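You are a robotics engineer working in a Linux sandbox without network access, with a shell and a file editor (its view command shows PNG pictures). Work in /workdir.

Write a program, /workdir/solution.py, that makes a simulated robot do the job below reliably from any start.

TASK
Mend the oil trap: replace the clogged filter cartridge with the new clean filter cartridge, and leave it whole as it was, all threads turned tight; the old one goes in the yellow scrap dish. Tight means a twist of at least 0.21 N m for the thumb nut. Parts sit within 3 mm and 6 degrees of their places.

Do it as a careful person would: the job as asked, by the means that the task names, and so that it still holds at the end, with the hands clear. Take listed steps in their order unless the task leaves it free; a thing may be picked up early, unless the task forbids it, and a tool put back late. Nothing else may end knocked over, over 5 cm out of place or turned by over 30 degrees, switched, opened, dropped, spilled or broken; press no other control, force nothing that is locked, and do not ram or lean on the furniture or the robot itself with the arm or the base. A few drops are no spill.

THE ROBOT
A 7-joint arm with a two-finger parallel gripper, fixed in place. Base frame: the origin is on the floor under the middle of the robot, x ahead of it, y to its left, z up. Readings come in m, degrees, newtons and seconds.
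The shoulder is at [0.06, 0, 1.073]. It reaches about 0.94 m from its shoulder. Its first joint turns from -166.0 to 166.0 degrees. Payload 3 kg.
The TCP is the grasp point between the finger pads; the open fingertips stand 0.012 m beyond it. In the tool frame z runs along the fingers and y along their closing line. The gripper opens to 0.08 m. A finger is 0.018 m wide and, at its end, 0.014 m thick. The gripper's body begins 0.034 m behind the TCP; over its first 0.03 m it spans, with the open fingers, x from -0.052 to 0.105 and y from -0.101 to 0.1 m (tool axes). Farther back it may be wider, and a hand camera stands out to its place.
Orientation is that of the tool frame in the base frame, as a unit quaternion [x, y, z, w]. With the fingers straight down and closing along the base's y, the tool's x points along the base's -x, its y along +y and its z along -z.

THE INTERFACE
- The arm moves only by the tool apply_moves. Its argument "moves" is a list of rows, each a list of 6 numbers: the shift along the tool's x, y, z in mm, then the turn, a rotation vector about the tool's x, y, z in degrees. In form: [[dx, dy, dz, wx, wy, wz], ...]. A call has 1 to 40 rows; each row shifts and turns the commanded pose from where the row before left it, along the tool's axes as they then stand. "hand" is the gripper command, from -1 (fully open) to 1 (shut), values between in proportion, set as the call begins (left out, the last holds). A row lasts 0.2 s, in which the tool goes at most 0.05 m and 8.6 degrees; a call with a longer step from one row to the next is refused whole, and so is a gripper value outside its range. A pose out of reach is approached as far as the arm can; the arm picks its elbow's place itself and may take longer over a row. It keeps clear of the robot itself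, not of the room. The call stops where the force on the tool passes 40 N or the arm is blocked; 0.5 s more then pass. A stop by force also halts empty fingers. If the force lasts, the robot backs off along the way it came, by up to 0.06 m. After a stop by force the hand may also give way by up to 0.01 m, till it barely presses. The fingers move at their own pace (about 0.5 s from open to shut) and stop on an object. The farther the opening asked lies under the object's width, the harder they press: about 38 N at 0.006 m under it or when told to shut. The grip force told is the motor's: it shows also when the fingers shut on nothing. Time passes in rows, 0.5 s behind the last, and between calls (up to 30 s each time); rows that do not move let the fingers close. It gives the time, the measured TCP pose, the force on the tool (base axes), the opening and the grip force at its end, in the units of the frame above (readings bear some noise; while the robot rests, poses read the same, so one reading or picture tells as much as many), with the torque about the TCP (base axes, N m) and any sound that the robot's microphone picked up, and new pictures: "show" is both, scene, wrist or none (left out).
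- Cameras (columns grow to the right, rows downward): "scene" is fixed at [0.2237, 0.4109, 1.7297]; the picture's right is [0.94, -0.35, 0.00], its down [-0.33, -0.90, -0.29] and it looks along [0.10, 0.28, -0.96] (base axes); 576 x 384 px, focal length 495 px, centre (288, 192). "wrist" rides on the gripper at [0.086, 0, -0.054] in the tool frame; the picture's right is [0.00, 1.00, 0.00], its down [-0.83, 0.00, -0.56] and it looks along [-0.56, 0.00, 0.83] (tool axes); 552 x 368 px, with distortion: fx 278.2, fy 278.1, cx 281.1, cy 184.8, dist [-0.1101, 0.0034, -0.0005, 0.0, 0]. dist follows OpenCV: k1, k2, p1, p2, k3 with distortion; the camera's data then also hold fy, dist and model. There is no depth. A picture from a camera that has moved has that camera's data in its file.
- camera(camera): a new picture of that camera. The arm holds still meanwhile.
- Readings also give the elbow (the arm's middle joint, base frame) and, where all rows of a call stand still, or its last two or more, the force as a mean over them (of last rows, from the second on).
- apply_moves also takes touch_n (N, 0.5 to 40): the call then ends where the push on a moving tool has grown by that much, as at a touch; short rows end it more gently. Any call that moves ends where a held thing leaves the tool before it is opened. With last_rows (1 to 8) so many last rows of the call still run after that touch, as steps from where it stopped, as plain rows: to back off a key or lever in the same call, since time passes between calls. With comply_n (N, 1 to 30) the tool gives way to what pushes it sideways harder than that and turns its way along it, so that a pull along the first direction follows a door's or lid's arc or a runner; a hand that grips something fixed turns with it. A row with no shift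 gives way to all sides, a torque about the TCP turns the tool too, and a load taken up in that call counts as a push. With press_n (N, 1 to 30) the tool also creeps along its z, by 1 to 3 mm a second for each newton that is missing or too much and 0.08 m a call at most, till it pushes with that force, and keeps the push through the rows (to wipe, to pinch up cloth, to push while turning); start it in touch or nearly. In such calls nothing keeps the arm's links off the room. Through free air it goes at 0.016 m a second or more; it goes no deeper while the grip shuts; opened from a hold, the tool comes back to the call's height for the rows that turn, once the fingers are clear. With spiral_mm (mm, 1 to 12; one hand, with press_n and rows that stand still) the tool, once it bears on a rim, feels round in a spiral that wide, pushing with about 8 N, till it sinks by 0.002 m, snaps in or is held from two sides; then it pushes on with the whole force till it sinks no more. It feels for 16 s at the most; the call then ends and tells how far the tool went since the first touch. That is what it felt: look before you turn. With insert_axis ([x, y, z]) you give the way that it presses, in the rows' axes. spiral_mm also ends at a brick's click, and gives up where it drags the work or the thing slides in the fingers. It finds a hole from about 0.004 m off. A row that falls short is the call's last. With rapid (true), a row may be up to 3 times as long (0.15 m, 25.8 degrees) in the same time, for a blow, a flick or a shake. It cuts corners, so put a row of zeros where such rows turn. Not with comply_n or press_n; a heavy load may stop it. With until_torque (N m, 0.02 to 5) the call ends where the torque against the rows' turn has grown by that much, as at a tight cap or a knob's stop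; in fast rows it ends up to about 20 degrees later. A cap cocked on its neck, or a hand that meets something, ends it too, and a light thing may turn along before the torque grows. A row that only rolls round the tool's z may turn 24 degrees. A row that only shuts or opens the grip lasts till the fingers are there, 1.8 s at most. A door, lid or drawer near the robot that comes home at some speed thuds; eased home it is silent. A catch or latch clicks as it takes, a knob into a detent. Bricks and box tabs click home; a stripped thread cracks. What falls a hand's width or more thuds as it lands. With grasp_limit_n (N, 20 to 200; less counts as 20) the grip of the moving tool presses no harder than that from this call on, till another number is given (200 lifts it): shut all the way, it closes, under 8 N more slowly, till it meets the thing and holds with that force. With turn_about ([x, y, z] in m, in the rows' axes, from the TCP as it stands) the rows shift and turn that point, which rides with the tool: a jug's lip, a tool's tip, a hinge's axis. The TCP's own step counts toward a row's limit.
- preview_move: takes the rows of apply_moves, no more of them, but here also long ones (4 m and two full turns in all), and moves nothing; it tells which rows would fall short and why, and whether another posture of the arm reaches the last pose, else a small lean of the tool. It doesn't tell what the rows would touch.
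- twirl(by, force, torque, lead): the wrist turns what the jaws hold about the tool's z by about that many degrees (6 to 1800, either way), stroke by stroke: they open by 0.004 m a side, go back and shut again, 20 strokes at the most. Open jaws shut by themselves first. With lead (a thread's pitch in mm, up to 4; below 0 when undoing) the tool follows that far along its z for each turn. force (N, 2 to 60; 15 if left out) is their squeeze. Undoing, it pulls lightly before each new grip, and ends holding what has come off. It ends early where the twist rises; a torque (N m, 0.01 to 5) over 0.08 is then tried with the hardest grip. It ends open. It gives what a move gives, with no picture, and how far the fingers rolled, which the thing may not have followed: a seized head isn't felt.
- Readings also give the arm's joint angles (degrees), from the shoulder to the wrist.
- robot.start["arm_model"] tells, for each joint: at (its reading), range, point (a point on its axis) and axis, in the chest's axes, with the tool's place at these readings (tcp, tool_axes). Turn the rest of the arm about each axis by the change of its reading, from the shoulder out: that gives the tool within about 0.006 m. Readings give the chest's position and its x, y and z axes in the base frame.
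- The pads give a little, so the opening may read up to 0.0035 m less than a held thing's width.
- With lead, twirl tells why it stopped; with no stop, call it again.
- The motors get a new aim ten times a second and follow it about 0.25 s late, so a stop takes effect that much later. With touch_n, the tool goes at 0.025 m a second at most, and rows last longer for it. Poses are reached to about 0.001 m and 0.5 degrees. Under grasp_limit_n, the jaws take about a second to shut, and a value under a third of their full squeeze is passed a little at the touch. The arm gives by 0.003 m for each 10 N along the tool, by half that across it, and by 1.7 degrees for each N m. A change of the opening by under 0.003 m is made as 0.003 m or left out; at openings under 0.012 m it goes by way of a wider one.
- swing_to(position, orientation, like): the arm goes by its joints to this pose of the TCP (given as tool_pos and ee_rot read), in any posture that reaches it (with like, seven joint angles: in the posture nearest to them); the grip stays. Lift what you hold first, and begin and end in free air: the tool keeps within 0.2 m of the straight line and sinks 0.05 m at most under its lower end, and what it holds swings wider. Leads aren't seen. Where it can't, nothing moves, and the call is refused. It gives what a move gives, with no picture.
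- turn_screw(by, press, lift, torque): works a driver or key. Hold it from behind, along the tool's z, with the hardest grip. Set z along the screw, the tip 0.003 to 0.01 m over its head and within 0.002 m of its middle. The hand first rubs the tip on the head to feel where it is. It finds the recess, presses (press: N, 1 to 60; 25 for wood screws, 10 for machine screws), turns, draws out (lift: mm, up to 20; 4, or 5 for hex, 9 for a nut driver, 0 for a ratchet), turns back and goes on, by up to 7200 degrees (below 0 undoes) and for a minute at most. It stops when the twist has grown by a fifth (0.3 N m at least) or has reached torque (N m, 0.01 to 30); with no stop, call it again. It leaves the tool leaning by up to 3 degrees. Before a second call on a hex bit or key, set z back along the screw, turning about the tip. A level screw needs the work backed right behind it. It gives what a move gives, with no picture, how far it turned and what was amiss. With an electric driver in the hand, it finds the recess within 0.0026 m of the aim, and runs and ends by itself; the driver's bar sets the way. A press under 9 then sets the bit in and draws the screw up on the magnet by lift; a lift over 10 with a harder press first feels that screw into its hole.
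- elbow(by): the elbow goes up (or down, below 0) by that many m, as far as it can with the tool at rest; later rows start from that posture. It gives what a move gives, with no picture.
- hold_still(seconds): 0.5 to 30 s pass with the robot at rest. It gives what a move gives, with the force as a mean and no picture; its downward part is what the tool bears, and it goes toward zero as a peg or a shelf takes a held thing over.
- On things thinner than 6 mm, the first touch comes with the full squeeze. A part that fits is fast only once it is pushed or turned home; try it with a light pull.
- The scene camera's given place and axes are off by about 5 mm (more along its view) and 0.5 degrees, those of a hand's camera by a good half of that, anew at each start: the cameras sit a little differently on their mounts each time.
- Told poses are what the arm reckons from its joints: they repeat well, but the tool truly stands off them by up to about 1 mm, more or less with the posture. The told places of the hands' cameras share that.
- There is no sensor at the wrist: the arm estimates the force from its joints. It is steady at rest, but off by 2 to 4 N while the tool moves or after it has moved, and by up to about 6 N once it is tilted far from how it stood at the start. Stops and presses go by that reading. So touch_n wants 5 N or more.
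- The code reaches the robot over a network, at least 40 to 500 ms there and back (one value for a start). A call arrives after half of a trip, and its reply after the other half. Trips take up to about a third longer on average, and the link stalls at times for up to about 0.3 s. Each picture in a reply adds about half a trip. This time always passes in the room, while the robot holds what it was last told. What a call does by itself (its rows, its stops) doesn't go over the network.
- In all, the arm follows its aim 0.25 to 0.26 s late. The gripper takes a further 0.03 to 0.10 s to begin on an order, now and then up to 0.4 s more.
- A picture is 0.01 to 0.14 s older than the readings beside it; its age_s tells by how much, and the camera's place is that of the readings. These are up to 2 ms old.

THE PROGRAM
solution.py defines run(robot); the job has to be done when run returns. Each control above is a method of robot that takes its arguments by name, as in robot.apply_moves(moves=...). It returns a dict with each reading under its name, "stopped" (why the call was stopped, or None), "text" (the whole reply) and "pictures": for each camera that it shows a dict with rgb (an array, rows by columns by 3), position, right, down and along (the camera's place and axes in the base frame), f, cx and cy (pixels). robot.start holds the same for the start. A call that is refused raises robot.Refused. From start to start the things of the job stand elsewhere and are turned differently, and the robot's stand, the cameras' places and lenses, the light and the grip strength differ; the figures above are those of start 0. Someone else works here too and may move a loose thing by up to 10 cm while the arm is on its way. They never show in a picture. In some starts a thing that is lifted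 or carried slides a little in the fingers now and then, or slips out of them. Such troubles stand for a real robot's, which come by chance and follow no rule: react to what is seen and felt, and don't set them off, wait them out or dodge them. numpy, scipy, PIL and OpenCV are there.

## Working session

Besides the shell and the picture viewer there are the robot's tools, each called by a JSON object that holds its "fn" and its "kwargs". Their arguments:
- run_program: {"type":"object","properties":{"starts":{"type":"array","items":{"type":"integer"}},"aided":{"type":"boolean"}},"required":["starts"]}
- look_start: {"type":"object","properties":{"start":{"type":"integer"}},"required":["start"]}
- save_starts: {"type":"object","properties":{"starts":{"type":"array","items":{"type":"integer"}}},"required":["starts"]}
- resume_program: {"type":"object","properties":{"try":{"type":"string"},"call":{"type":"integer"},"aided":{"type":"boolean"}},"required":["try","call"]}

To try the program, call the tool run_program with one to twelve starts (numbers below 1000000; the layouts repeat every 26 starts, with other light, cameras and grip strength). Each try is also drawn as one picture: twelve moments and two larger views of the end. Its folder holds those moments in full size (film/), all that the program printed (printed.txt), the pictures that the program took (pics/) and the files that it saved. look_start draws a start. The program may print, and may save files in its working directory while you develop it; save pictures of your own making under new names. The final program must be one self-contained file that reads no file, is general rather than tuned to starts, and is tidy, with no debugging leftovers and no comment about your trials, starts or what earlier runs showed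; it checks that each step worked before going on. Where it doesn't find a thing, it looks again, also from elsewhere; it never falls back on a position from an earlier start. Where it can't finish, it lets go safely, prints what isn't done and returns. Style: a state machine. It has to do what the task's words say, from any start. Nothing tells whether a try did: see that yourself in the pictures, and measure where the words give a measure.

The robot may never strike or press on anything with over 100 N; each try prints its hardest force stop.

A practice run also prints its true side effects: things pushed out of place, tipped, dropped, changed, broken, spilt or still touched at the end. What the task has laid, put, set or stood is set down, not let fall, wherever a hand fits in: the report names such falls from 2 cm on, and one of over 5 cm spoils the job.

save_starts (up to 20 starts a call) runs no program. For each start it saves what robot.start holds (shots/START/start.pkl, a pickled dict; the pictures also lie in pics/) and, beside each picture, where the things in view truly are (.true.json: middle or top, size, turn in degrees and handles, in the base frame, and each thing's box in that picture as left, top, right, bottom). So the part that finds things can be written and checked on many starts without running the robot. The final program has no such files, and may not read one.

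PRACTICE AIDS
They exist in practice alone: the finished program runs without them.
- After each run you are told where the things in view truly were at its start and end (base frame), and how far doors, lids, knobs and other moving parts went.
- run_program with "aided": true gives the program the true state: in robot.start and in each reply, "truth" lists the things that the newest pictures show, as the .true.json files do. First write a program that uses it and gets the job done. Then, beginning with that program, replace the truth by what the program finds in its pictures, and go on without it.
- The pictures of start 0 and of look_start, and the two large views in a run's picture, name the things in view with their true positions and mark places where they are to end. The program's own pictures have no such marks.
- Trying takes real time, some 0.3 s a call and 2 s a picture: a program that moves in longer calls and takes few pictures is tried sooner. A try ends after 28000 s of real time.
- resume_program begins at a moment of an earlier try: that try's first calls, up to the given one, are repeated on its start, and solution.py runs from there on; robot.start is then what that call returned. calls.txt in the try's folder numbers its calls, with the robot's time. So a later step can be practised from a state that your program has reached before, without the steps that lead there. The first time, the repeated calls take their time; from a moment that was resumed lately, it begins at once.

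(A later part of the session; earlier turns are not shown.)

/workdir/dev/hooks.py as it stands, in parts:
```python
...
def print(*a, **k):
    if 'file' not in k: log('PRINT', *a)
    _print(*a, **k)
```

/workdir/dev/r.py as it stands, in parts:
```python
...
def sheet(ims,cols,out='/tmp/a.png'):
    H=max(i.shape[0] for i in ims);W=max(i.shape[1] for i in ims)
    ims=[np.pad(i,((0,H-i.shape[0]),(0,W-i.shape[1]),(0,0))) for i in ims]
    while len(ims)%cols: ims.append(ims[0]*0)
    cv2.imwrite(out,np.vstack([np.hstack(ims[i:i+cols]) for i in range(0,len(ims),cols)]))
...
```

{"fn": "run_program", "kwargs": {"starts": [572,573,574,575,576,577,578,579,580,581,582,583], "aided": false}}

```text
start 572: the program ran to its end; ended at 964 s after 441 calls; force stops 0; side effects: none; picture: runs/099_start572/film.png
truly, at the start (base frame, m): oil trap base middle [0.325, 0.672, 0.787], turned 18.0 degrees; clean filter cartridge middle [0.593, 0.615, 0.739], turned 86.0 degrees; trap bowl middle [0.325, 0.672, 0.788], turned 18.0 degrees; clamp bar middle [0.325, 0.672, 0.827], turned 18.0 degrees; thumb nut middle [0.272, 0.654, 0.84], turned 18.0 degrees; thumb nut middle [0.379, 0.69, 0.84], turned 18.0 degrees; clogged filter cartridge middle [0.325, 0.672, 0.78], turned 18.0 degrees; yellow scrap dish top [0.12, 0.785, 0.732], turned 0.0 degrees
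truly, at the end (base frame, m): oil trap base middle [0.326, 0.672, 0.787], turned 18.0 degrees; clean filter cartridge middle [0.326, 0.672, 0.78], turned -153.0 degrees; trap bowl middle [0.326, 0.672, 0.788], turned 69.0 degrees; clamp bar middle [0.326, 0.672, 0.827], turned 17.0 degrees; thumb nut middle [0.273, 0.655, 0.84], turned -25.0 degrees; thumb nut middle [0.38, 0.689, 0.84], turned -126.0 degrees; clogged filter cartridge middle [0.12, 0.786, 0.757], turned 35.0 degrees; yellow scrap dish top [0.12, 0.785, 0.732], turned 0.0 degrees; parts board middle [0.31, 0.705, 0.727], turned 0.0 degrees; scrap dish middle [0.12, 0.785, 0.74], turned 0.0 degrees
The oil trap is mended, and the clogged cartridge is in the scrap dish.

start 573: the program ran to its end; ended at 773 s after 406 calls; force stops 0; side effects: none; picture: runs/099_start573/film.png
truly, at the start (base frame, m): oil trap base middle [0.685, 0.271, 0.787], turned -97.0 degrees; clean filter cartridge middle [0.577, 0.132, 0.753], turned 123.0 degrees; trap bowl middle [0.685, 0.271, 0.788], turned -97.0 degrees; clamp bar middle [0.685, 0.271, 0.827], turned -97.0 degrees; thumb nut middle [0.692, 0.326, 0.84], turned -97.0 degrees; thumb nut middle [0.678, 0.215, 0.84], turned -97.0 degrees; clogged filter cartridge middle [0.685, 0.271, 0.78], turned -97.0 degrees; yellow scrap dish top [0.683, 0.445, 0.732], turned -88.0 degrees; yellow toner plug middle [0.642, -0.084, 0.726], turned 90.0 degrees; purple toner plug middle [0.642, -0.127, 0.726], turned 90.0 degrees; red toner plug middle [0.642, -0.169, 0.726], turned 90.0 degrees; orange toner plug middle [0.642, -0.212, 0.726], turned 90.0 degrees; yellow toner plug middle [0.702, -0.106, 0.726], turned 90.0 degrees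; blue toner plug middle [0.642, -0.254, 0.726], turned 90.0 degrees; purple toner plug middle [0.702, -0.148, 0.726], turned 90.0 degrees; red toner plug middle [0.702, -0.19, 0.726], turned 90.0 degrees
truly, at the end (base frame, m): oil trap base middle [0.685, 0.27, 0.787], turned -100.0 degrees; clean filter cartridge middle [0.685, 0.27, 0.78], turned 179.0 degrees; trap bowl middle [0.686, 0.27, 0.788], turned -61.0 degrees; clamp bar middle [0.685, 0.27, 0.827], turned -101.0 degrees; thumb nut middle [0.695, 0.325, 0.841], turned 157.0 degrees; thumb nut middle [0.675, 0.215, 0.84], turned 77.0 degrees; clogged filter cartridge middle [0.684, 0.447, 0.757], turned -86.0 degrees; yellow scrap dish top [0.683, 0.446, 0.732], turned -88.0 degrees; parts board middle [0.608, 0.253, 0.727], turned -88.0 degrees; scrap dish middle [0.683, 0.446, 0.74], turned -88.0 degrees; oil trap leaflet middle [0.913, 0.213, 0.853], turned -86.0 degrees; yellow toner plug middle [0.642, -0.084, 0.726], turned 90.0 degrees
The oil trap is mended, and the clogged cartridge is in the scrap dish.

start 574: the program ran to its end; ended at 835 s after 431 calls; force stops 0; side effects: none; picture: runs/099_start574/film.png
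truly, at the start (base frame, m): oil trap base middle [0.321, 0.636, 0.787], turned -12.0 degrees; clean filter cartridge middle [0.506, 0.746, 0.753], turned 67.0 degrees; trap bowl middle [0.321, 0.636, 0.788], turned -12.0 degrees; clamp bar middle [0.321, 0.636, 0.827], turned -12.0 degrees; thumb nut middle [0.267, 0.648, 0.84], turned -12.0 degrees; thumb nut middle [0.376, 0.625, 0.84], turned -12.0 degrees; clogged filter cartridge middle [0.321, 0.636, 0.78], turned -12.0 degrees; yellow scrap dish top [0.179, 0.787, 0.732], turned 0.0 degrees
truly, at the end (base frame, m): oil trap base middle [0.321, 0.637, 0.787], turned -14.0 degrees; clean filter cartridge middle [0.321, 0.637, 0.78], turned 123.0 degrees; trap bowl middle [0.322, 0.637, 0.788], turned -14.0 degrees; clamp bar middle [0.322, 0.637, 0.827], turned -15.0 degrees; thumb nut middle [0.267, 0.651, 0.84], turned -170.0 degrees; thumb nut middle [0.376, 0.623, 0.84], turned -47.0 degrees; clogged filter cartridge middle [0.178, 0.778, 0.757], turned 2.0 degrees; yellow scrap dish top [0.18, 0.787, 0.732], turned 0.0 degrees; parts board middle [0.37, 0.707, 0.727], turned 0.0 degrees; scrap dish middle [0.18, 0.787, 0.74], turned 0.0 degrees
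The oil trap is mended, and the clogged cartridge is in the scrap dish.

start 575: the program ran to its end; ended at 829 s after 404 calls; force stops 0; side effects: none; picture: runs/099_start575/film.png
truly, at the start (base frame, m): oil trap base middle [0.286, 0.556, 0.787], turned -1.0 degrees; clean filter cartridge middle [0.468, 0.573, 0.753], turned 62.0 degrees; trap bowl middle [0.286, 0.556, 0.788], turned -1.0 degrees; clamp bar middle [0.286, 0.556, 0.827], turned -1.0 degrees; thumb nut middle [0.23, 0.557, 0.84], turned -1.0 degrees; thumb nut middle [0.342, 0.555, 0.84], turned -1.0 degrees; clogged filter cartridge middle [0.286, 0.556, 0.78], turned -1.0 degrees; yellow scrap dish top [0.18, 0.689, 0.732], turned 2.0 degrees
truly, at the end (base frame, m): oil trap base middle [0.286, 0.559, 0.787], turned -5.0 degrees; clean filter cartridge middle [0.286, 0.559, 0.78], turned 131.0 degrees; trap bowl middle [0.286, 0.559, 0.788], turned -15.0 degrees; clamp bar middle [0.286, 0.559, 0.827], turned -5.0 degrees; thumb nut middle [0.23, 0.564, 0.84], turned -3.0 degrees; thumb nut middle [0.341, 0.553, 0.84], turned -125.0 degrees; clogged filter cartridge middle [0.181, 0.687, 0.757], turned 11.0 degrees; yellow scrap dish top [0.18, 0.69, 0.732], turned 2.0 degrees; parts board middle [0.372, 0.615, 0.727], turned 2.0 degrees; scrap dish middle [0.18, 0.69, 0.74], turned 2.0 degrees
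The oil trap is mended, and the clogged cartridge is in the scrap dish.

start 576: the program ran to its end; ended at 937 s after 484 calls; force stops 0; side effects: none; picture: runs/099_start576/film.png
truly, at the start (base frame, m): oil trap base middle [0.354, 0.747, 0.787], turned 49.0 degrees; clean filter cartridge middle [0.545, 0.682, 0.753], turned -111.0 degrees; trap bowl middle [0.354, 0.747, 0.788], turned 49.0 degrees; clamp bar middle [0.354, 0.747, 0.827], turned 49.0 degrees; thumb nut middle [0.317, 0.705, 0.84], turned 49.0 degrees; thumb nut middle [0.391, 0.789, 0.84], turned 49.0 degrees; clogged filter cartridge middle [0.354, 0.747, 0.78], turned 49.0 degrees; yellow scrap dish top [0.142, 0.796, 0.732], turned -3.0 degrees
truly, at the end (base frame, m): oil trap base middle [0.353, 0.746, 0.787], turned 49.0 degrees; clean filter cartridge middle [0.353, 0.747, 0.78], turned -17.0 degrees; trap bowl middle [0.354, 0.746, 0.788], turned 129.0 degrees; clamp bar middle [0.354, 0.746, 0.827], turned 49.0 degrees; thumb nut middle [0.316, 0.704, 0.84], turned 30.0 degrees; thumb nut middle [0.39, 0.789, 0.841], turned -130.0 degrees; clogged filter cartridge middle [0.142, 0.787, 0.757], turned 65.0 degrees; yellow scrap dish top [0.142, 0.797, 0.732], turned -3.0 degrees; parts board middle [0.328, 0.707, 0.727], turned -3.0 degrees; scrap dish middle [0.142, 0.797, 0.74], turned -3.0 degrees; oil trap leaflet middle [0.316, 1.002, 0.853], turned -4.0 degrees; yellow toner plug middle [0.634, 0.742, 0.726], turned -180.0 degrees
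Trying to screw on the thumb nuts: the arm did not get where it was sent (stopped in row 4: the held thing left the tool; the commanded pose is now the measured one).
The oil trap is mended, and the clogged cartridge is in the scrap dish.

start 577: the program ran to its end; ended at 846 s after 436 calls; force stops 0; side effects: none; picture: runs/099_start577/film.png
truly, at the start (base frame, m): oil trap base middle [0.513, 0.655, 0.787], turned -20.0 degrees; clean filter cartridge middle [0.561, 0.538, 0.753], turned -23.0 degrees; trap bowl middle [0.513, 0.655, 0.788], turned -20.0 degrees; clamp bar middle [0.513, 0.655, 0.827], turned -20.0 degrees; thumb nut middle [0.461, 0.674, 0.84], turned -20.0 degrees; thumb nut middle [0.566, 0.636, 0.84], turned -20.0 degrees; clogged filter cartridge middle [0.513, 0.655, 0.78], turned -20.0 degrees; yellow scrap dish top [0.261, 0.699, 0.732], turned -4.0 degrees
truly, at the end (base frame, m): oil trap base middle [0.514, 0.654, 0.787], turned -20.0 degrees; clean filter cartridge middle [0.514, 0.654, 0.78], turned -35.0 degrees; trap bowl middle [0.513, 0.655, 0.788], turned -10.0 degrees; clamp bar middle [0.513, 0.655, 0.827], turned -20.0 degrees; thumb nut middle [0.461, 0.674, 0.84], turned -151.0 degrees; thumb nut middle [0.566, 0.635, 0.84], turned -140.0 degrees; clogged filter cartridge middle [0.263, 0.699, 0.757], turned -10.0 degrees; yellow scrap dish top [0.261, 0.699, 0.732], turned -4.0 degrees; parts board middle [0.445, 0.606, 0.727], turned -4.0 degrees; scrap dish middle [0.261, 0.699, 0.74], turned -4.0 degrees; yellow toner plug middle [0.734, 0.642, 0.726], turned -180.0 degrees; oil trap leaflet middle [0.33, 0.929, 0.853], turned 5.0 degrees; yellow toner plug middle [0.755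, 0.702, 0.726], turned -180.0 degrees; purple toner plug middle [0.777, 0.642, 0.726], turned -180.0 degrees
The oil trap is mended, and the clogged cartridge is in the scrap dish.

start 578: the program ran to its end; ended at 1008 s after 485 calls; force stops 0; side effects: none; picture: runs/099_start578/film.png
truly, at the start (base frame, m): oil trap base middle [0.455, 0.636, 0.787], turned 13.0 degrees; clean filter cartridge middle [0.465, 0.477, 0.753], turned 121.0 degrees; trap bowl middle [0.455, 0.636, 0.788], turned 13.0 degrees; clamp bar middle [0.455, 0.636, 0.827], turned 13.0 degrees; thumb nut middle [0.4, 0.623, 0.84], turned 13.0 degrees; thumb nut middle [0.51, 0.648, 0.84], turned 13.0 degrees; clogged filter cartridge middle [0.455, 0.636, 0.78], turned 13.0 degrees; yellow scrap dish top [0.195, 0.552, 0.732], turned -101.0 degrees; scrap dish middle [0.195, 0.552, 0.74], turned -101.0 degrees; parts board middle [0.344, 0.551, 0.727], turned 5.0 degrees
truly, at the end (base frame, m): oil trap base middle [0.457, 0.634, 0.787], turned 10.0 degrees; clean filter cartridge middle [0.457, 0.634, 0.78], turned -174.0 degrees; trap bowl middle [0.457, 0.634, 0.788], turned 70.0 degrees; clamp bar middle [0.457, 0.635, 0.827], turned 10.0 degrees; thumb nut middle [0.402, 0.624, 0.84], turned -38.0 degrees; thumb nut middle [0.512, 0.644, 0.84], turned -3.0 degrees; clogged filter cartridge middle [0.196, 0.552, 0.757], turned 32.0 degrees; yellow scrap dish top [0.195, 0.552, 0.732], turned -101.0 degrees; parts board middle [0.344, 0.551, 0.727], turned 5.0 degrees; scrap dish middle [0.195, 0.552, 0.74], turned -101.0 degrees; yellow toner plug middle [0.634, 0.592, 0.726], turned -180.0 degrees; yellow toner plug middle [0.655, 0.652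, 0.726], turned -180.0 degrees; purple toner plug middle [0.677, 0.592, 0.726], turned -180.0 degrees; oil trap leaflet middle [0.282, 0.875, 0.853], turned 3.0 degrees; purple toner plug middle [0.698, 0.652, 0.726], turned -180.0 degrees; red toner plug middle [0.719, 0.592, 0.726], turned -180.0 degrees
Trying to fit the clean cartridge: the arm did not get where it was sent (stopped in row 4: the held thing left the tool; the commanded pose is now the measured one).
Trying to fit the clean cartridge: the arm did not get where it was sent (stopped in row 5: the held thing left the tool; the commanded pose is now the measured one).
The oil trap is mended, and the clogged cartridge is in the scrap dish.

start 579: the program ran to its end; ended at 1423 s after 374 calls; force stops 0; side effects: trap filter on the floor; picture: runs/099_start579/film.png
truly, at the start (base frame, m): oil trap base middle [0.365, 0.655, 0.787], turned 5.0 degrees; clean filter cartridge middle [0.527, 0.696, 0.753], turned 139.0 degrees; trap bowl middle [0.365, 0.655, 0.788], turned 5.0 degrees; clamp bar middle [0.365, 0.655, 0.827], turned 5.0 degrees; thumb nut middle [0.309, 0.65, 0.84], turned 5.0 degrees; thumb nut middle [0.421, 0.66, 0.84], turned 5.0 degrees; clogged filter cartridge middle [0.365, 0.655, 0.78], turned 5.0 degrees; yellow scrap dish top [0.16, 0.773, 0.732], turned 3.0 degrees
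truly, at the end (base frame, m): oil trap base middle [0.365, 0.655, 0.787], turned 5.0 degrees; trap bowl middle [0.365, 0.655, 0.788], turned 5.0 degrees; clamp bar middle [0.365, 0.655, 0.827], turned 5.0 degrees; thumb nut middle [0.309, 0.65, 0.84], turned 5.0 degrees; thumb nut middle [0.421, 0.66, 0.84], turned 5.0 degrees; clogged filter cartridge middle [0.365, 0.655, 0.78], turned 5.0 degrees; yellow scrap dish top [0.16, 0.773, 0.732], turned 3.0 degrees; purple face towel middle [-0.076, 0.8, 0.743], its own corners [[-0.154, 0.728, 0.728], [0.003, 0.722, 0.739], [-0.005, 0.864, 0.753], [-0.132, 0.816, 0.763]], 29% lying open; white towel dish middle [-0.075, 0.8, 0.74], turned 0.0 degrees; scrap dish middle [0.16, 0.773, 0.74], turned 3.0 degrees; parts board middle [0.354, 0.701, 0.727], turned 3.0 degrees
Trying to stand the clean cartridge within reach: the arm did not get where it was sent (stopped in row 7: the held thing left the tool; the commanded pose is now the measured one).
Trying to stand the clean cartridge within reach: the clean cartridge is not to be found.
Trying to stand the clean cartridge within reach: the clean cartridge is not to be found.
Trying to stand the clean cartridge within reach: the clean cartridge is not to be found.
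Trying to stand the clean cartridge within reach: the clean cartridge is not to be found.
Trying to stand the clean cartridge within reach: the clean cartridge is not to be found.
Trying to stand the clean cartridge within reach: the clean cartridge is not to be found.
Trying to stand the clean cartridge within reach: the clean cartridge is not to be found.
Not done: stand the clean cartridge within reach; bring the trap within reach; take off the thumb nuts; take off the clamp bar; take off the bowl; put the clogged cartridge in the scrap dish; fit the clean cartridge; gather the fallen parts; fit the bowl; fit the clamp bar; screw on the thumb nuts; tighten the thumb nuts; put the trap back; put the board back; check the work.

start 580: the program ran to its end; ended at 822 s after 398 calls; force stops 0; side effects: none; picture: runs/099_start580/film.png
truly, at the start (base frame, m): oil trap base middle [0.288, 0.678, 0.787], turned -50.0 degrees; clean filter cartridge middle [0.177, 0.634, 0.753], turned -81.0 degrees; trap bowl middle [0.288, 0.678, 0.788], turned -50.0 degrees; clamp bar middle [0.288, 0.678, 0.827], turned -50.0 degrees; thumb nut middle [0.252, 0.721, 0.84], turned -50.0 degrees; thumb nut middle [0.324, 0.634, 0.84], turned -50.0 degrees; clogged filter cartridge middle [0.288, 0.678, 0.78], turned -50.0 degrees; yellow scrap dish top [0.094, 0.747, 0.732], turned 129.0 degrees
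truly, at the end (base frame, m): oil trap base middle [0.287, 0.676, 0.787], turned -52.0 degrees; clean filter cartridge middle [0.288, 0.676, 0.78], turned -9.0 degrees; trap bowl middle [0.287, 0.676, 0.788], turned -22.0 degrees; clamp bar middle [0.288, 0.676, 0.827], turned -52.0 degrees; thumb nut middle [0.253, 0.72, 0.84], turned -154.0 degrees; thumb nut middle [0.322, 0.632, 0.84], turned 178.0 degrees; clogged filter cartridge middle [0.093, 0.746, 0.757], turned -35.0 degrees; yellow scrap dish top [0.094, 0.747, 0.732], turned 129.0 degrees; parts board middle [0.195, 0.667, 0.727], turned -47.0 degrees; scrap dish middle [0.094, 0.747, 0.74], turned 129.0 degrees; yellow toner plug middle [0.443, 0.465, 0.726], turned 135.0 degrees; oil trap leaflet middle [0.402, 0.86, 0.853], turned -46.0 degrees; yellow toner plug middle [0.5, 0.492, 0.726], turned 135.0 degrees; purple toner plug middle [0.473, 0.435, 0.726], turned 135.0 degrees; purple toner plug middle [0.531, 0.462, 0.726], turned 135.0 degrees; red toner plug middle [0.503, 0.405, 0.726], turned 135.0 degrees
The oil trap is mended, and the clogged cartridge is in the scrap dish.

start 581: the program ran to its end; ended at 46 s after 21 calls; force stops 0; side effects: none; picture: runs/099_start581/film.png
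truly, at the start (base frame, m): oil trap base middle [0.464, 0.682, 0.787], turned -9.0 degrees; clean filter cartridge middle [0.532, 0.589, 0.753], turned -91.0 degrees; trap bowl middle [0.464, 0.682, 0.788], turned -9.0 degrees; clamp bar middle [0.464, 0.682, 0.827], turned -9.0 degrees; thumb nut middle [0.408, 0.692, 0.84], turned -9.0 degrees; thumb nut middle [0.519, 0.673, 0.84], turned -9.0 degrees; clogged filter cartridge middle [0.464, 0.682, 0.78], turned -9.0 degrees; yellow scrap dish top [0.256, 0.648, 0.732], turned -10.0 degrees
truly, at the end (base frame, m): oil trap base middle [0.464, 0.682, 0.787], turned -9.0 degrees; clean filter cartridge middle [0.532, 0.589, 0.753], turned -91.0 degrees; trap bowl middle [0.464, 0.682, 0.788], turned -9.0 degrees; clamp bar middle [0.464, 0.682, 0.827], turned -9.0 degrees; thumb nut middle [0.408, 0.692, 0.84], turned -9.0 degrees; thumb nut middle [0.519, 0.673, 0.84], turned -9.0 degrees; clogged filter cartridge middle [0.464, 0.682, 0.78], turned -9.0 degrees; yellow scrap dish top [0.256, 0.648, 0.732], turned -10.0 degrees; parts board middle [0.407, 0.655, 0.727], turned -3.0 degrees; scrap dish middle [0.256, 0.648, 0.74], turned -10.0 degrees; oil trap leaflet middle [0.378, 0.96, 0.853], turned 3.0 degrees; yellow toner plug middle [0.734, 0.692, 0.726], turned -180.0 degrees; yellow toner plug middle [0.755, 0.752, 0.726], turned -180.0 degrees; purple toner plug middle [0.777, 0.692, 0.726], turned -180.0 degrees; purple toner plug middle [0.798, 0.752, 0.726], turned -180.0 degrees
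Trying to bring the trap within reach: a thumb nut is still out of reach.
Trying to bring the trap within reach: a thumb nut is still out of reach.
Trying to bring the trap within reach: a thumb nut is still out of reach.
Trying to bring the trap within reach: a thumb nut is still out of reach.
Trying to bring the trap within reach: a thumb nut is still out of reach.
Trying to bring the trap within reach: a thumb nut is still out of reach.
Trying to bring the trap within reach: a thumb nut is still out of reach.
Trying to bring the trap within reach: a thumb nut is still out of reach.
Not done: bring the trap within reach; take off the thumb nuts; take off the clamp bar; take off the bowl; put the clogged cartridge in the scrap dish; fit the clean cartridge; gather the fallen parts; fit the bowl; fit the clamp bar; screw on the thumb nuts; tighten the thumb nuts; put the trap back; put the board back; check the work.

start 582: the program ran to its end; ended at 959 s after 464 calls; force stops 0; side effects: none; picture: runs/099_start582/film.png
truly, at the start (base frame, m): oil trap base middle [0.282, 0.757, 0.787], turned 31.0 degrees; clean filter cartridge middle [0.184, 0.624, 0.753], turned -13.0 degrees; trap bowl middle [0.282, 0.757, 0.788], turned 31.0 degrees; clamp bar middle [0.282, 0.757, 0.827], turned 31.0 degrees; thumb nut middle [0.234, 0.728, 0.84], turned 31.0 degrees; thumb nut middle [0.33, 0.785, 0.84], turned 31.0 degrees; clogged filter cartridge middle [0.282, 0.757, 0.78], turned 31.0 degrees; yellow scrap dish top [0.047, 0.761, 0.732], turned -124.0 degrees
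truly, at the end (base frame, m): oil trap base middle [0.281, 0.756, 0.787], turned 31.0 degrees; clean filter cartridge middle [0.281, 0.756, 0.78], turned 106.0 degrees; trap bowl middle [0.28, 0.756, 0.788], turned 61.0 degrees; clamp bar middle [0.28, 0.756, 0.827], turned -149.0 degrees; thumb nut middle [0.233, 0.728, 0.84], turned -8.0 degrees; thumb nut middle [0.329, 0.785, 0.84], turned -93.0 degrees; clogged filter cartridge middle [0.048, 0.762, 0.757], turned 23.0 degrees; yellow scrap dish top [0.047, 0.761, 0.732], turned -124.0 degrees; parts board middle [0.147, 0.701, 0.727], turned 3.0 degrees; scrap dish middle [0.047, 0.761, 0.74], turned -124.0 degrees; yellow toner plug middle [0.484, 0.742, 0.726], turned -180.0 degrees; purple toner plug middle [0.527, 0.742, 0.726], turned -180.0 degrees; yellow toner plug middle [0.506, 0.802, 0.726], turned 180.0 degrees; purple toner plug middle [0.548, 0.802, 0.726], turned 180.0 degrees; red toner plug middle [0.569, 0.742, 0.726], turned -180.0 degrees; oil trap leaflet middle [0.123, 1.037, 0.853], turned 12.0 degrees
Trying to fit the clamp bar: the arm did not get where it was sent (stopped in row 4: the held thing left the tool; the commanded pose is now the measured one).
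The oil trap is mended, and the clogged cartridge is in the scrap dish.

start 583: the program ran to its end; ended at 830 s after 418 calls; force stops 0; side effects: none; picture: runs/099_start583/film.png
truly, at the start (base frame, m): oil trap base middle [0.457, 0.556, 0.787], turned -21.0 degrees; clean filter cartridge middle [0.708, 0.581, 0.753], turned -162.0 degrees; trap bowl middle [0.457, 0.556, 0.788], turned -21.0 degrees; clamp bar middle [0.457, 0.556, 0.827], turned -21.0 degrees; thumb nut middle [0.405, 0.576, 0.84], turned -21.0 degrees; thumb nut middle [0.509, 0.536, 0.84], turned -21.0 degrees; clogged filter cartridge middle [0.457, 0.556, 0.78], turned -21.0 degrees; yellow scrap dish top [0.27, 0.685, 0.732], turned 0.0 degrees; scrap dish middle [0.27, 0.685, 0.74], turned 0.0 degrees; parts board middle [0.46, 0.605, 0.727], turned 0.0 degrees; purple face towel middle [0.024, 0.7, 0.743], its own corners [[-0.054, 0.628, 0.728], [0.103, 0.622, 0.739], [0.095, 0.764, 0.753], [-0.032, 0.716, 0.763]], 29% lying open; white towel dish middle [0.025, 0.7, 0.74], turned 0.0 degrees
truly, at the end (base frame, m): oil trap base middle [0.457, 0.557, 0.787], turned -23.0 degrees; clean filter cartridge middle [0.457, 0.557, 0.78], turned -77.0 degrees; trap bowl middle [0.457, 0.557, 0.788], turned -4.0 degrees; clamp bar middle [0.457, 0.557, 0.827], turned -23.0 degrees; thumb nut middle [0.405, 0.579, 0.84], turned -88.0 degrees; thumb nut middle [0.508, 0.535, 0.84], turned -8.0 degrees; clogged filter cartridge middle [0.272, 0.686, 0.757], turned -3.0 degrees; yellow scrap dish top [0.27, 0.685, 0.732], turned 0.0 degrees; parts board middle [0.46, 0.605, 0.727], turned 0.0 degrees; scrap dish middle [0.27, 0.685, 0.74], turned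 0.0 degrees
The oil trap is mended, and the clogged cartridge is in the scrap dish.
```

View /workdir/runs/099_start581/film.png

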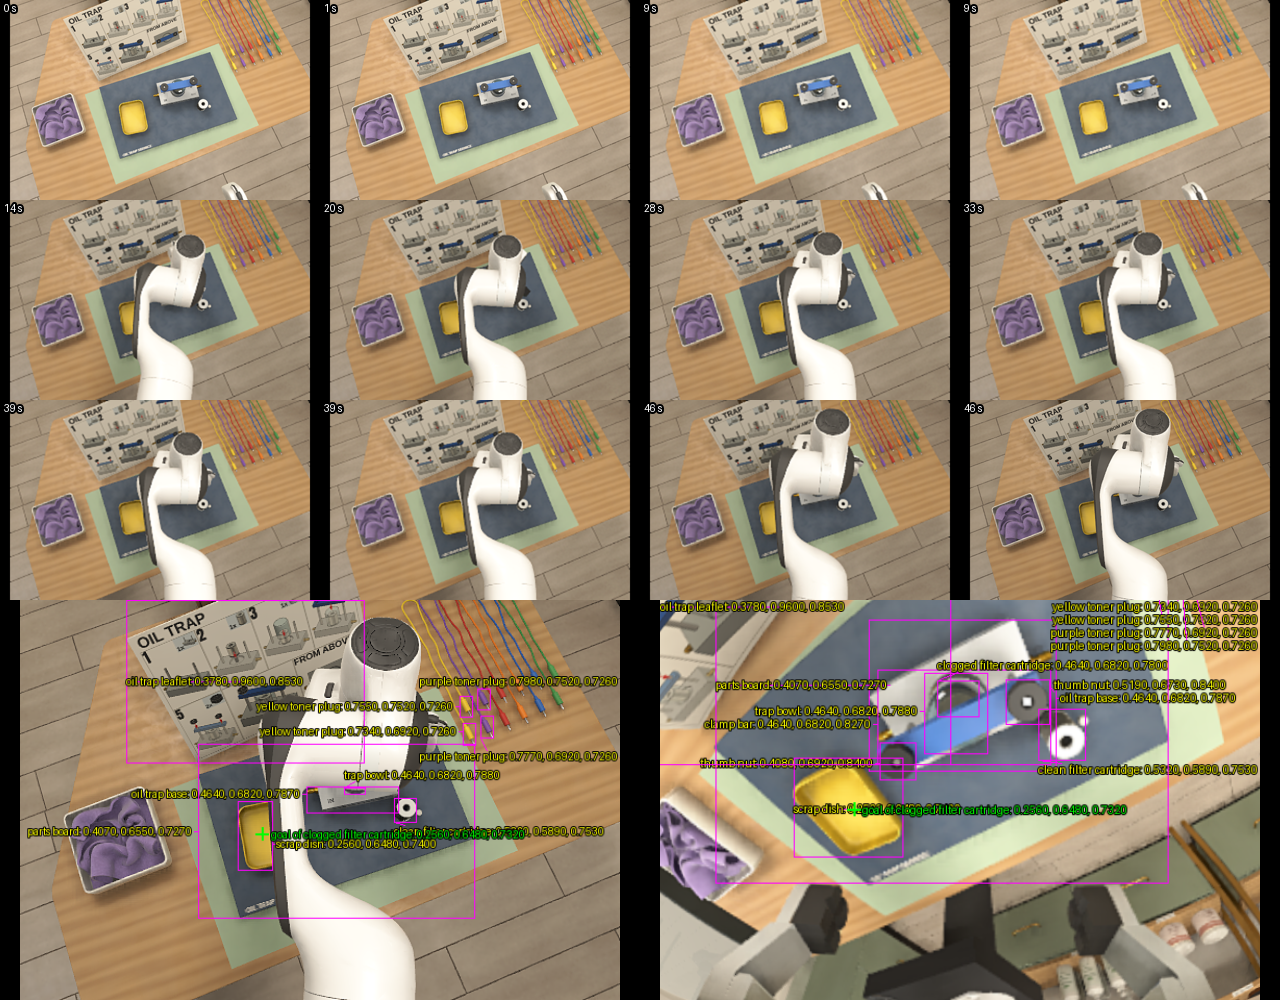

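View /workdir/runs/099_start579/film.png

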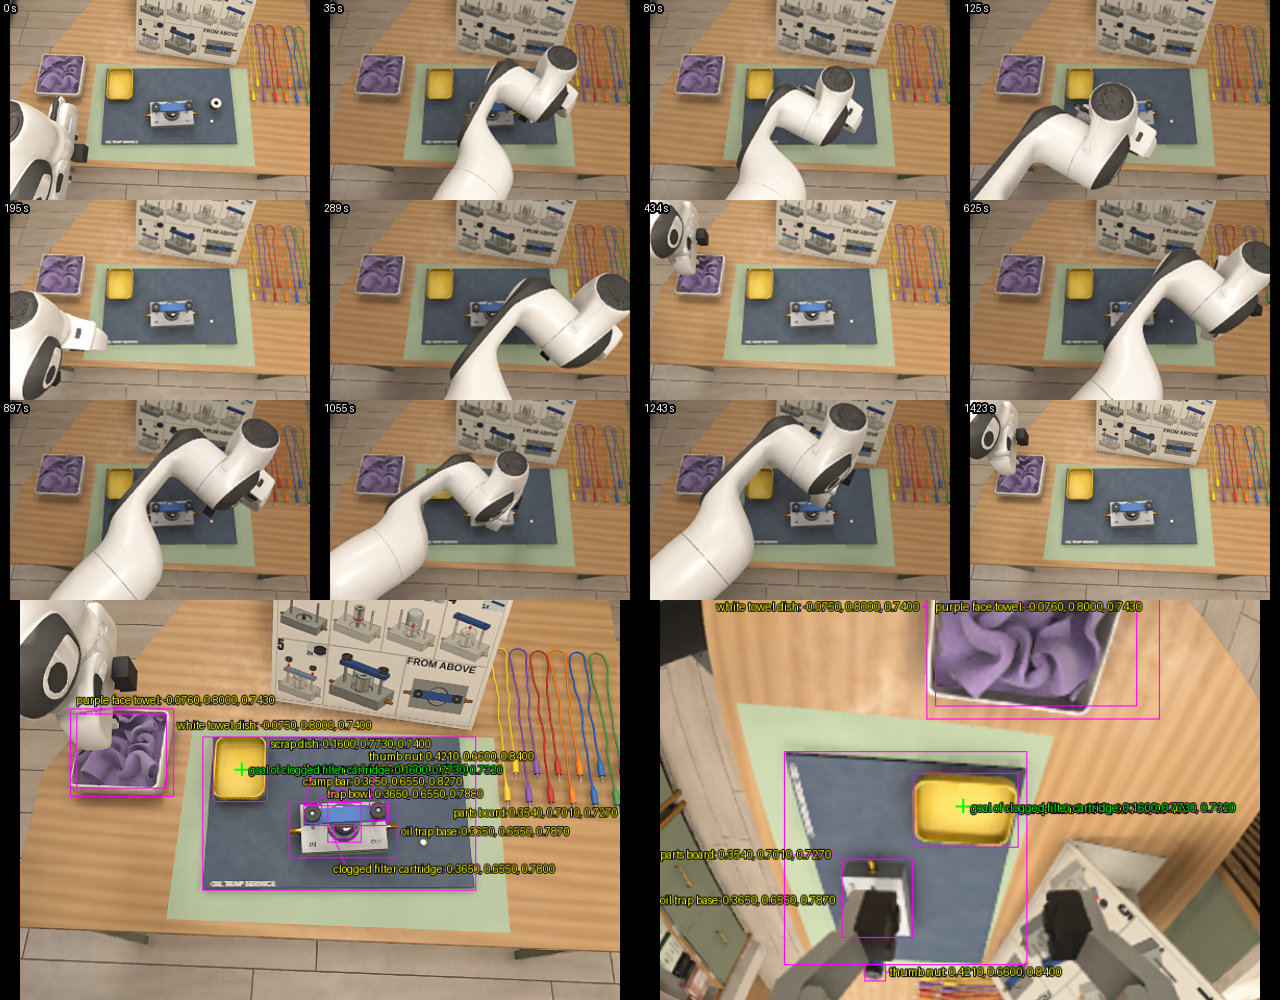

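```bash
cd /workdir && head -30 runs/099_start579/calls.txt | cut -c1-400; ls runs/099_start579 runs/099_start581 runs/099_start581/pics; cat dev/chain3.py
```

```text
1 1.2 s hold_still
2 1.6 s camera
3 10.2 s apply_moves
4 11.5 s apply_moves
5 14.3 s swing_to
6 16.9 s apply_moves
7 17.2 s camera
8 22.2 s apply_moves
9 22.5 s camera
10 27.3 s apply_moves
11 27.6 s camera
12 34.7 s apply_moves
13 36.0 s apply_moves
14 36.3 s camera
15 38.0 s apply_moves
16 39.8 s apply_moves
17 40.1 s camera
18 41.3 s apply_moves
19 46.9 s apply_moves
20 47.2 s camera
21 49.4 s apply_moves
22 52.3 s apply_moves
23 53.5 s apply_moves
24 54.5 s apply_moves
25 56.4 s apply_moves
26 56.8 s camera
27 60.8 s apply_moves
28 61.0 s camera
29 66.8 s apply_moves
30 67.2 s camera
runs/099_start579:
calls.txt
film
film.png
pics
printed.txt
solution.py

runs/099_start581:
calls.txt
film
film.png
pics
printed.txt
solution.py

runs/099_start581/pics:
000_scene.json
000_scene.png
000_wrist.json
000_wrist.png
002_scene.json
002_scene.png
010_wrist.json
010_wrist.png
013_wrist.json
013_wrist.png
015_wrist.json
015_wrist.png
"planner-level: the whole job from saved READY_CARTRIDGE states, with noise. chain3.py part parts [layout]"
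__name__='x'
exec(open('/workdir/dev/chain.py').read())
rng=np.random.default_rng(1)
class Noisy(Mock):
    def set_down(self,thing,goals,target=None):
        Mock.set_down(self,thing,goals,target)
        e=rng.normal(0,0.001,3)*(1,1,0)
        if thing.lying and thing.shape.round: e=e+np.cross(UP,thing.pose[:3,2])*rng.uniform(-0.008,0.008)
        thing.put(frame(e)@thing.pose)
    def carry_trap(self,place):
        trap=self.bench.trap
        self.pick(trap,lambda:(g for g in self.bench.grips(trap) if in_reach(place@inverse(trap.pose)@g))); trap.put(place); self.line+='T>'
    def seat(self,part,entry,rest=0,push=0):
        trap=self.bench.trap; self.fetch(part,lambda:[raised(trap.pose@part.seat,rest)]); part.holder,part.local=trap,part.seat; self.line+='s'
def undo(s,nut):
    s.arm.pose=s.bench.grip(nut,azimuth(nut.middle)-75,0); nut.put(nut.pose,s.arm)
Threads.undo=undo; Threads.tighten=Threads.nip_up=lambda s,n:None
fs=sorted(f for f in glob.glob('/workdir/runs/0[4-9]*/st_*_READY_CARTRIDGE.pkl') if f==min(glob.glob(os.path.dirname(f)+'/st_*_READY_CARTRIDGE.pkl')))
fs=[f for f in fs if f.split('/')[-2][:3] not in ('058','059','060')]
fs=[f for f in fs if os.path.exists(os.path.dirname(f)+'/st_000_SURVEY.pkl')][::-1]
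if sys.argv[3:]: fs=[f for f in fs if int(f.split('/')[-2].split('start')[1])%26==int(sys.argv[3])]*3
for f in fs[int(sys.argv[1])::int(sys.argv[2])]:
    run=f.split('/')[-2]; J=st(run,os.path.basename(f)[3:-4]); H=J.handling; H.__class__=Noisy; H.line=''; t0=time.time()
    for t in J.bench.things:
        if not hasattr(t,'fallen_at'): t.fallen_at=None
    r='ok'
    try:
        while J.state is not State.INSPECT: J.state=getattr(J,J.state.name.lower())()
    except Trouble as e: r='FAIL %s %s'%(J.state.name,e)
    print(run,int(run.split('start')[1])%26,H.line,r,'%.0fs'%(time.time()-t0),flush=True)
```

```bash
cd /workdir && sed -n 30,60p runs/099_start579/calls.txt | tr '\n' ';'; cat > /tmp/q.py <<'E'
import sys; sys.path.insert(0,"/workdir/dev"); from r import *
fs=sorted(glob.glob('/workdir/runs/099_start579/pics/*_wrist.png'))[4:16]
print([os.path.basename(f) for f in fs])
sheet([cv2.putText(cv2.imread(f),os.path.basename(f),(5,20),0,0.6,(0,0,255),2) for f in fs],3)
E
python3 /tmp/q.py; cat dev/hooks.py | head -130; cat dev/chain.py
```

```text
30 67.2 s camera;31 79.5 s apply_moves;32 79.8 s camera;33 83.6 s apply_moves;34 84.0 s camera;35 90.0 s apply_moves;36 90.3 s camera;37 102.4 s apply_moves;38 102.7 s camera;39 106.4 s apply_moves;40 106.8 s camera;41 112.6 s apply_moves;42 112.9 s camera;43 125.4 s apply_moves;44 125.8 s camera;45 129.6 s apply_moves;46 129.9 s camera;47 135.6 s apply_moves;48 136.0 s camera;49 148.1 s apply_moves;50 148.4 s camera;51 152.2 s apply_moves;52 152.5 s camera;53 158.2 s apply_moves;54 158.5 s camera;55 171.5 s apply_moves;56 171.8 s camera;57 175.6 s apply_moves;58 175.9 s camera;59 181.7 s apply_moves;60 182.0 s camera;['019_wrist.png', '023_wrist.png', '027_wrist.png', '034_wrist.png', '037_wrist.png', '040_wrist.png',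 '043_wrist.png', '045_wrist.png', '048_wrist.png', '051_wrist.png', '053_wrist.png', '056_wrist.png']


# ---------------------------------------------------------------- DEV HOOKS
import pickle, time, os, traceback
np.set_printoptions(precision=1, suppress=True, linewidth=200)
TRUE = {'scrap dish': 'yellow scrap dish', 'oil trap': 'oil trap base', 'clean cartridge': 'clean filter cartridge',
        'clogged cartridge': 'clogged filter cartridge', 'bowl': 'trap bowl', 'clamp bar': 'clamp bar',
        'first thumb nut': 'thumb nut', 'second thumb nut': 'thumb nut'}
class Dev: n = 0; t = 0; truth = []; job = None; last = {}; pic = None
def log(*a):
    with open('log.txt', 'a') as f: print(f'[{Dev.n} {Dev.t:.0f}]', *a, file=f)
def resid(thing, pose=None):
    pose = thing.pose if pose is None else pose
    ts = [t for t in Dev.truth if t['name'] == TRUE.get(thing.name)]
    if pose is None or not ts: return 'at %s' % (None if pose is None else pose[:3, 3] * 1e3)
    m = carry(pose, thing.shape.middle)
    if 'top' in ts[0]: m = pose[:3, 3] + UP * DISH_FLOOR
    t = min(ts, key=lambda t: length(m - t.get('centre', t.get('top'))))
    e = (m - t.get('centre', t.get('top'))) * 1e3
    s = f"err {e} tilt {lean(pose):.1f}/{t.get('tilt')}"
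    if not thing.shape.round: s += f" dyaw {wrap(bearing(pose[:3, 0]) - t['yaw'], 180):.1f}"
    if thing.shape is NUT: s += f" yaw {t['yaw']}"
    if thing.holder is Dev.job.arm: s += f" tool-err {Dev.job.arm.pose[:3, :3].T @ e} local {thing.local[:3, 3] * 1e3}"
    return s
def snapshot(job):
    b = job.bench
    things = {t.name: dict({k: v for k, v in vars(t).items() if k in ('local', 'seat', 'fallen_at', 'outlined')},
                           holder=None if t.holder is None else getattr(t.holder, 'name', 'arm')) for t in b.things + [b.board]}
    plain = lambda o: {k: v for k, v in vars(o).items() if v is None or isinstance(v, (np.ndarray, float, int, set, str))}
    return dict(things=things, corr=dict(job.eyes.corrections), eyes=plain(job.eyes), arm=plain(job.arm), job=plain(job),
                threads=plain(job.threads), state=job.state.name, step=job.step.name, truth=Dev.truth, n=Dev.n)
def restore(job, s, folder):
    b = job.bench; by = {t.name: t for t in b.things + [b.board]}; by['arm'] = job.arm; by[None] = None
    for name, d in s['things'].items(): vars(by[name]).update(dict(d, holder=by[d['holder']]))
    job.eyes.corrections = dict(s['corr'])
    for o, k in ((job.eyes, 'eyes'), (job.arm, 'arm'), (job, 'job'), (job.threads, 'threads')): vars(o).update(s[k])
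    job.state, job.step = State[s['state']], State[s['step']]
    if 'peg_home' not in s['job'] and b.board.pose is not None and b.trap.pose is not None:
        job.trap_home = inverse(b.board.pose) @ (b.trap.pose if job.trap_home is None else job.trap_home); job.peg_home = b.peg.middle
    if os.path.exists(folder + '/mat.pkl'):
        for picture, pose in pickle.load(open(folder + '/mat.pkl', 'rb')):
            v = View(picture); v.pose = pose; v.picture = picture; b.mat_views.append(v)
def watch(o):
    "logs true things that are not where the program thinks"
    b, arm = Dev.job.bench, Dev.job.arm
    if Dev.job.eyes.depth_doubt or 'tool_pos' not in o: return
    tool = frame(o['tool_pos'], Rotation.from_quat(o['ee_rot']).as_matrix())
    for thing in b.things:
        ts = [t for t in Dev.truth if t['name'] == TRUE[thing.name]]
        if thing.pose is None or not ts: continue
        carried = thing.holder is arm or thing.holder is not None and thing.holder.holder is arm
        if carried and thing.holder is not arm: continue
        pose = tool @ thing.local if carried else thing.pose
        m = carry(pose, thing.shape.middle) if thing is not b.dish else pose[:3, 3] + UP * DISH_FLOOR
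        t = min(ts, key=lambda t: length(m - t.get('centre', t.get('top'))))
        e = (t.get('centre', t.get('top')) - m) * 1e3
        if thing.shape is NUT and len(ts) < 2 and length(e) > 30: continue
        now = np.r_[tool[:3, :3].T @ e if carried else e, t.get('tilt', 0) - lean(pose)]
        was = Dev.last.get(thing.name, np.zeros(4))
        if length(now - was) > (2.2 if carried else 4) and length(now) > 2.2: log('!! TRUE', thing.name, 'in hand' if carried else 'at rest', now, t.get('centre'), t.get('tilt'), t.get('yaw'))
        if length(now - was) > (2.2 if carried else 4): Dev.last[thing.name] = now
class Proxy:
    def __init__(s, robot): s.robot, s.start, s.Refused = robot, robot.start, robot.Refused
    def __getattr__(s, name):
        def call(**kw):
            Dev.n += 1
            try: o = getattr(s.robot, name)(**kw)
            except s.Refused as e: log('REFUSED', name, e); raise
            Dev.t = o.get('time_s', Dev.t); Dev.truth = o.get('truth', Dev.truth)
            with open('raw.pk', 'ab') as f: pickle.dump((Dev.n, name, kw, {k: v for k, v in o.items() if k != 'pictures'}), f)
            watch(o)
            if name == 'camera': Dev.pic = o['pictures'][kw['camera']]
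            else:
                std = ('time_s', 'tool_pos', 'ee_rot', 'wrist_force', 'moment', 'width', 'grip_force', 'joint angles', 'elbow', 'chest position', 'chest axes', "joints allow a turn about the tool's z of", 'mean force', 'truth', 'stops so far')
                rows = kw.pop('moves', [])
                log('  .', name[:5], len(rows), np.sum(rows, 0) if rows else '', {k: np.round(v, 2).tolist() for k, v in kw.items()}, '->', np.array(o.get('tool_pos', 0)) * 1e3, 'F', o.get('wrist_force'), 'w', o.get('width'),
                    [l[:150] for l in o['text'].split('\n') if l.split(':')[0] not in std])
            return o
        return call
def hook(cls, name, describe):
    inner = getattr(cls, name)
    def outer(self, *a, **k):
        t0 = time.process_time(); r = inner(self, *a, **k); d = describe(self, r, *a, **k)
        if d is not None: log(name, d, '(%.1fs)' % (time.process_time() - t0))
        return r
    setattr(cls, name, outer)
def saved(eyes, view, camera='wrist'):
    view.picture = Dev.pic
    pickle.dump(dict(snapshot(Dev.job), camera=camera), open(f'v_{Dev.n:03d}.pkl', 'wb'))
def bested(eyes, r, view, thing, *a, **k): Dev.last.setdefault('best', []).append(round(float(r[0]), 2))
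def supports(): return Dev.last.pop('best', [])
def install():
    hook(Eyes, 'view', saved); hook(Eyes, 'best', bested)
    hook(Eyes, 'spot', lambda s, r, view, thing, *a, **k: f'{thing.name} {r:.2f} {supports()} {resid(thing)}')
    hook(Eyes, 'spot_tumbled', lambda s, r, looks, thing, c, reach: f'{thing.name} {r:.2f} {supports()} {resid(thing)} round {c.round(4).tolist()} {reach}')
    hook(Eyes, 'see_held', lambda s, r, view, thing: f'{thing.name} {r} {supports()} {resid(thing)}')
    hook(Eyes, 'see_seated', lambda s, r, view, thing, *a: f'{thing.name} {r} {supports()} {resid(thing)}')
    hook(Eyes, 'calibrate', lambda s, r, looks: f'{r} {np.array(row_between(np.eye(4), s.corrections["wrist"])).round(2).tolist()} {resid(s.bench.trap)}')
    hook(Threads, 'gauge', lambda s, r, nut, *a: f'{nut.name} height {height_of(nut) * 1e3:.2f} {resid(nut)}')
    hook(Handling, 'clasp', lambda s, r, thing: f'{thing.name} w {s.arm.width} {resid(thing)}')
    hook(Handling, 'lower', lambda s, r, thing, *a: f'{thing.name} above {r * 1e3:.1f} {resid(thing)}')
    hook(Handling, 'let_go', lambda s, r, thing, *a: f'{thing.name} {resid(thing)}')
    hook(Handling, 'seek', lambda s, r, thing, *a: f'{thing.name} {resid(thing)}')
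def run(robot):
    install(); Dev.truth = robot.start.get('truth', []); t0 = time.time()
    job = Dev.job = Job(Proxy(robot)); mats = 0
    if RESUME and robot.start['time_s'] > 0:
        s = pickle.load(open(RESUME, 'rb')); restore(job, s, os.path.dirname(RESUME)); Dev.n = s['n']
        if 'st_off' in RESUME: job.arm.note(robot.start); job.arm.aim = job.arm.pose
    try:
        while job.state is not State.DONE and job.state.name != STOP:
            log('=====', job.state.name); pickle.dump(snapshot(job), open(f'st_{Dev.n:03d}_{job.state.name}.pkl', 'wb'))
            if len(job.bench.mat_views) != mats:
                mats = len(job.bench.mat_views); pickle.dump([(v.picture, v.pose) for v in job.bench.mat_views], open('mat.pkl', 'wb'))
            job.advance()
    except Exception:
        print(traceback.format_exc()[-900:]); log(traceback.format_exc())
    print(f'calls {Dev.n} sim {Dev.t:.0f}s real {time.time() - t0:.0f}s cpu {time.process_time():.0f}s')
_print = print
def print(*a, **k):
    if 'file' not in k: log('PRINT', *a)
    _print(*a, **k)
"planner-level MC of the whole recovery chain: chain.py part n layouts.."
exec(open('/workdir/dev/r.py').read())
def states(name='FIT_CLEAN'):
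    out={}
    for f in sorted(glob.glob(f'/workdir/runs/0[4-7]*/st_*_{name}.pkl'),reverse=True):
        run=f.split('/')[-2]
        if glob.glob(f'/workdir/runs/{run}/st_*RECOVER.pkl') and not run.startswith('070_start312'):
            if min(glob.glob(f'/workdir/runs/{run}/st_*RECOVER.pkl'))<f: continue
        f=min(glob.glob(f'/workdir/runs/{run}/st_*_{name}.pkl'))
        out.setdefault(int(run.split('start')[1])%26,(run,os.path.basename(f)[3:-4]))
    return out
Arm.go=lambda s,*p,**k:None
Handling.check_hold=lambda s:None
class Mock(Handling):
    line=''
    def pick(self,thing,grips=None):
        if self.held is thing: return
        g=next(iter((grips or (lambda:self.bench.grips(thing)))()),None)
        if g is None: raise Trouble('X')
        self.arm.pose=g; thing.put(thing.pose,self.arm)
        if not thing.awry: thing.fallen_at=None
        self.arm.pose=self.hover(g)
    def set_down(self,thing,goals,target=None):
        ways=((goal,tool) for goal in goals() for tool in self.bench.holds(thing,thing.local,goal,roll_of(self.arm.pose))[:1])
        goal,tool=next(ways,(None,None))
        if goal is None: raise Trouble('P')
        self.line+='%d>'%round(lean(goal)); p=thing.shape.levelled(goal); thing.put(p); thing.put(raised(p,self.bench.floor(thing.middle)-underside(thing.shape,p)))
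    def seek(self,thing): pass
    def travel(self,g): pass
    def look_again(self,t): pass
    def drag(self,thing):
        w=self.bench.way_out(thing)
        if w is None: raise Trouble('R' if radius(thing.middle)>0.8 else 'X')
        thing.put(w[1]); self.line+='d>'
    def tip_over(self,thing):
        thing.put(self.bench.push_over(thing)[2]); self.line+='t>'
def trial(J,th,pose):
    b,H=J.bench,J.handling; H.__class__=Mock; H.line=''
    saved=[(t,t.holder,t.local,t.fallen_at) for t in b.things]; tool=H.arm.pose
    th.put(pose); th.fallen_at=pose
    try: H.fetch(th,b.dish_places if th is b.clogged else lambda:[b.trap.pose@th.seat]); r='ok'
    except Trouble as e: r=str(e)
    for t,h,l,f in saved: t.holder,t.local,t.fallen_at=h,l,f
    H.arm.pose=tool
    return H.line,r
def fallen_pose(b,th,origin,rng,spread=0.05):
    sh=th.shape
    while True:
        c=origin[:3,3]+rng.exponential(spread)*turn('z',rng.uniform(0,360))[:,0]; c[2]=b.floor(c)+sh.span
        q=frame(c,turn('z',rng.uniform(0,360))@LYING)@frame(-sh.middle)
        if any(gap(sh,q,*o)<-0.001 for o in b.others(th)+[(BOARD,b.board.pose)]+b.fixtures(b.trap)) or SURROUNDINGS.beside(carry(inverse(b.board.pose),c))>0: continue
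        return q
def load(lay,part):
    J=st(*states()[lay]); b=J.bench
    for t in b.things:
        if not hasattr(t,'fallen_at'): t.fallen_at=None
    if part=='bowl': b.clean.holder,b.clean.local=b.trap,b.clean.seat
    return J,b,getattr(b,part)
if __name__=='__main__':
    part,n=sys.argv[1],int(sys.argv[2]); stats={}
    for lay in (list(map(int,sys.argv[3:])) or sorted(states())):
        J,b,th=load(lay,part); rng=np.random.default_rng(lay); out=[]; t0=time.time()
        for i in range(n):
            l,r=trial(J,th,fallen_pose(b,th,th.pose,rng)); out.append(l+r); stats[r]=stats.get(r,0)+1
        print(lay,states()[lay][0],' '.join(out),'%.0fs'%(time.time()-t0),flush=True)
    print(stats)
```

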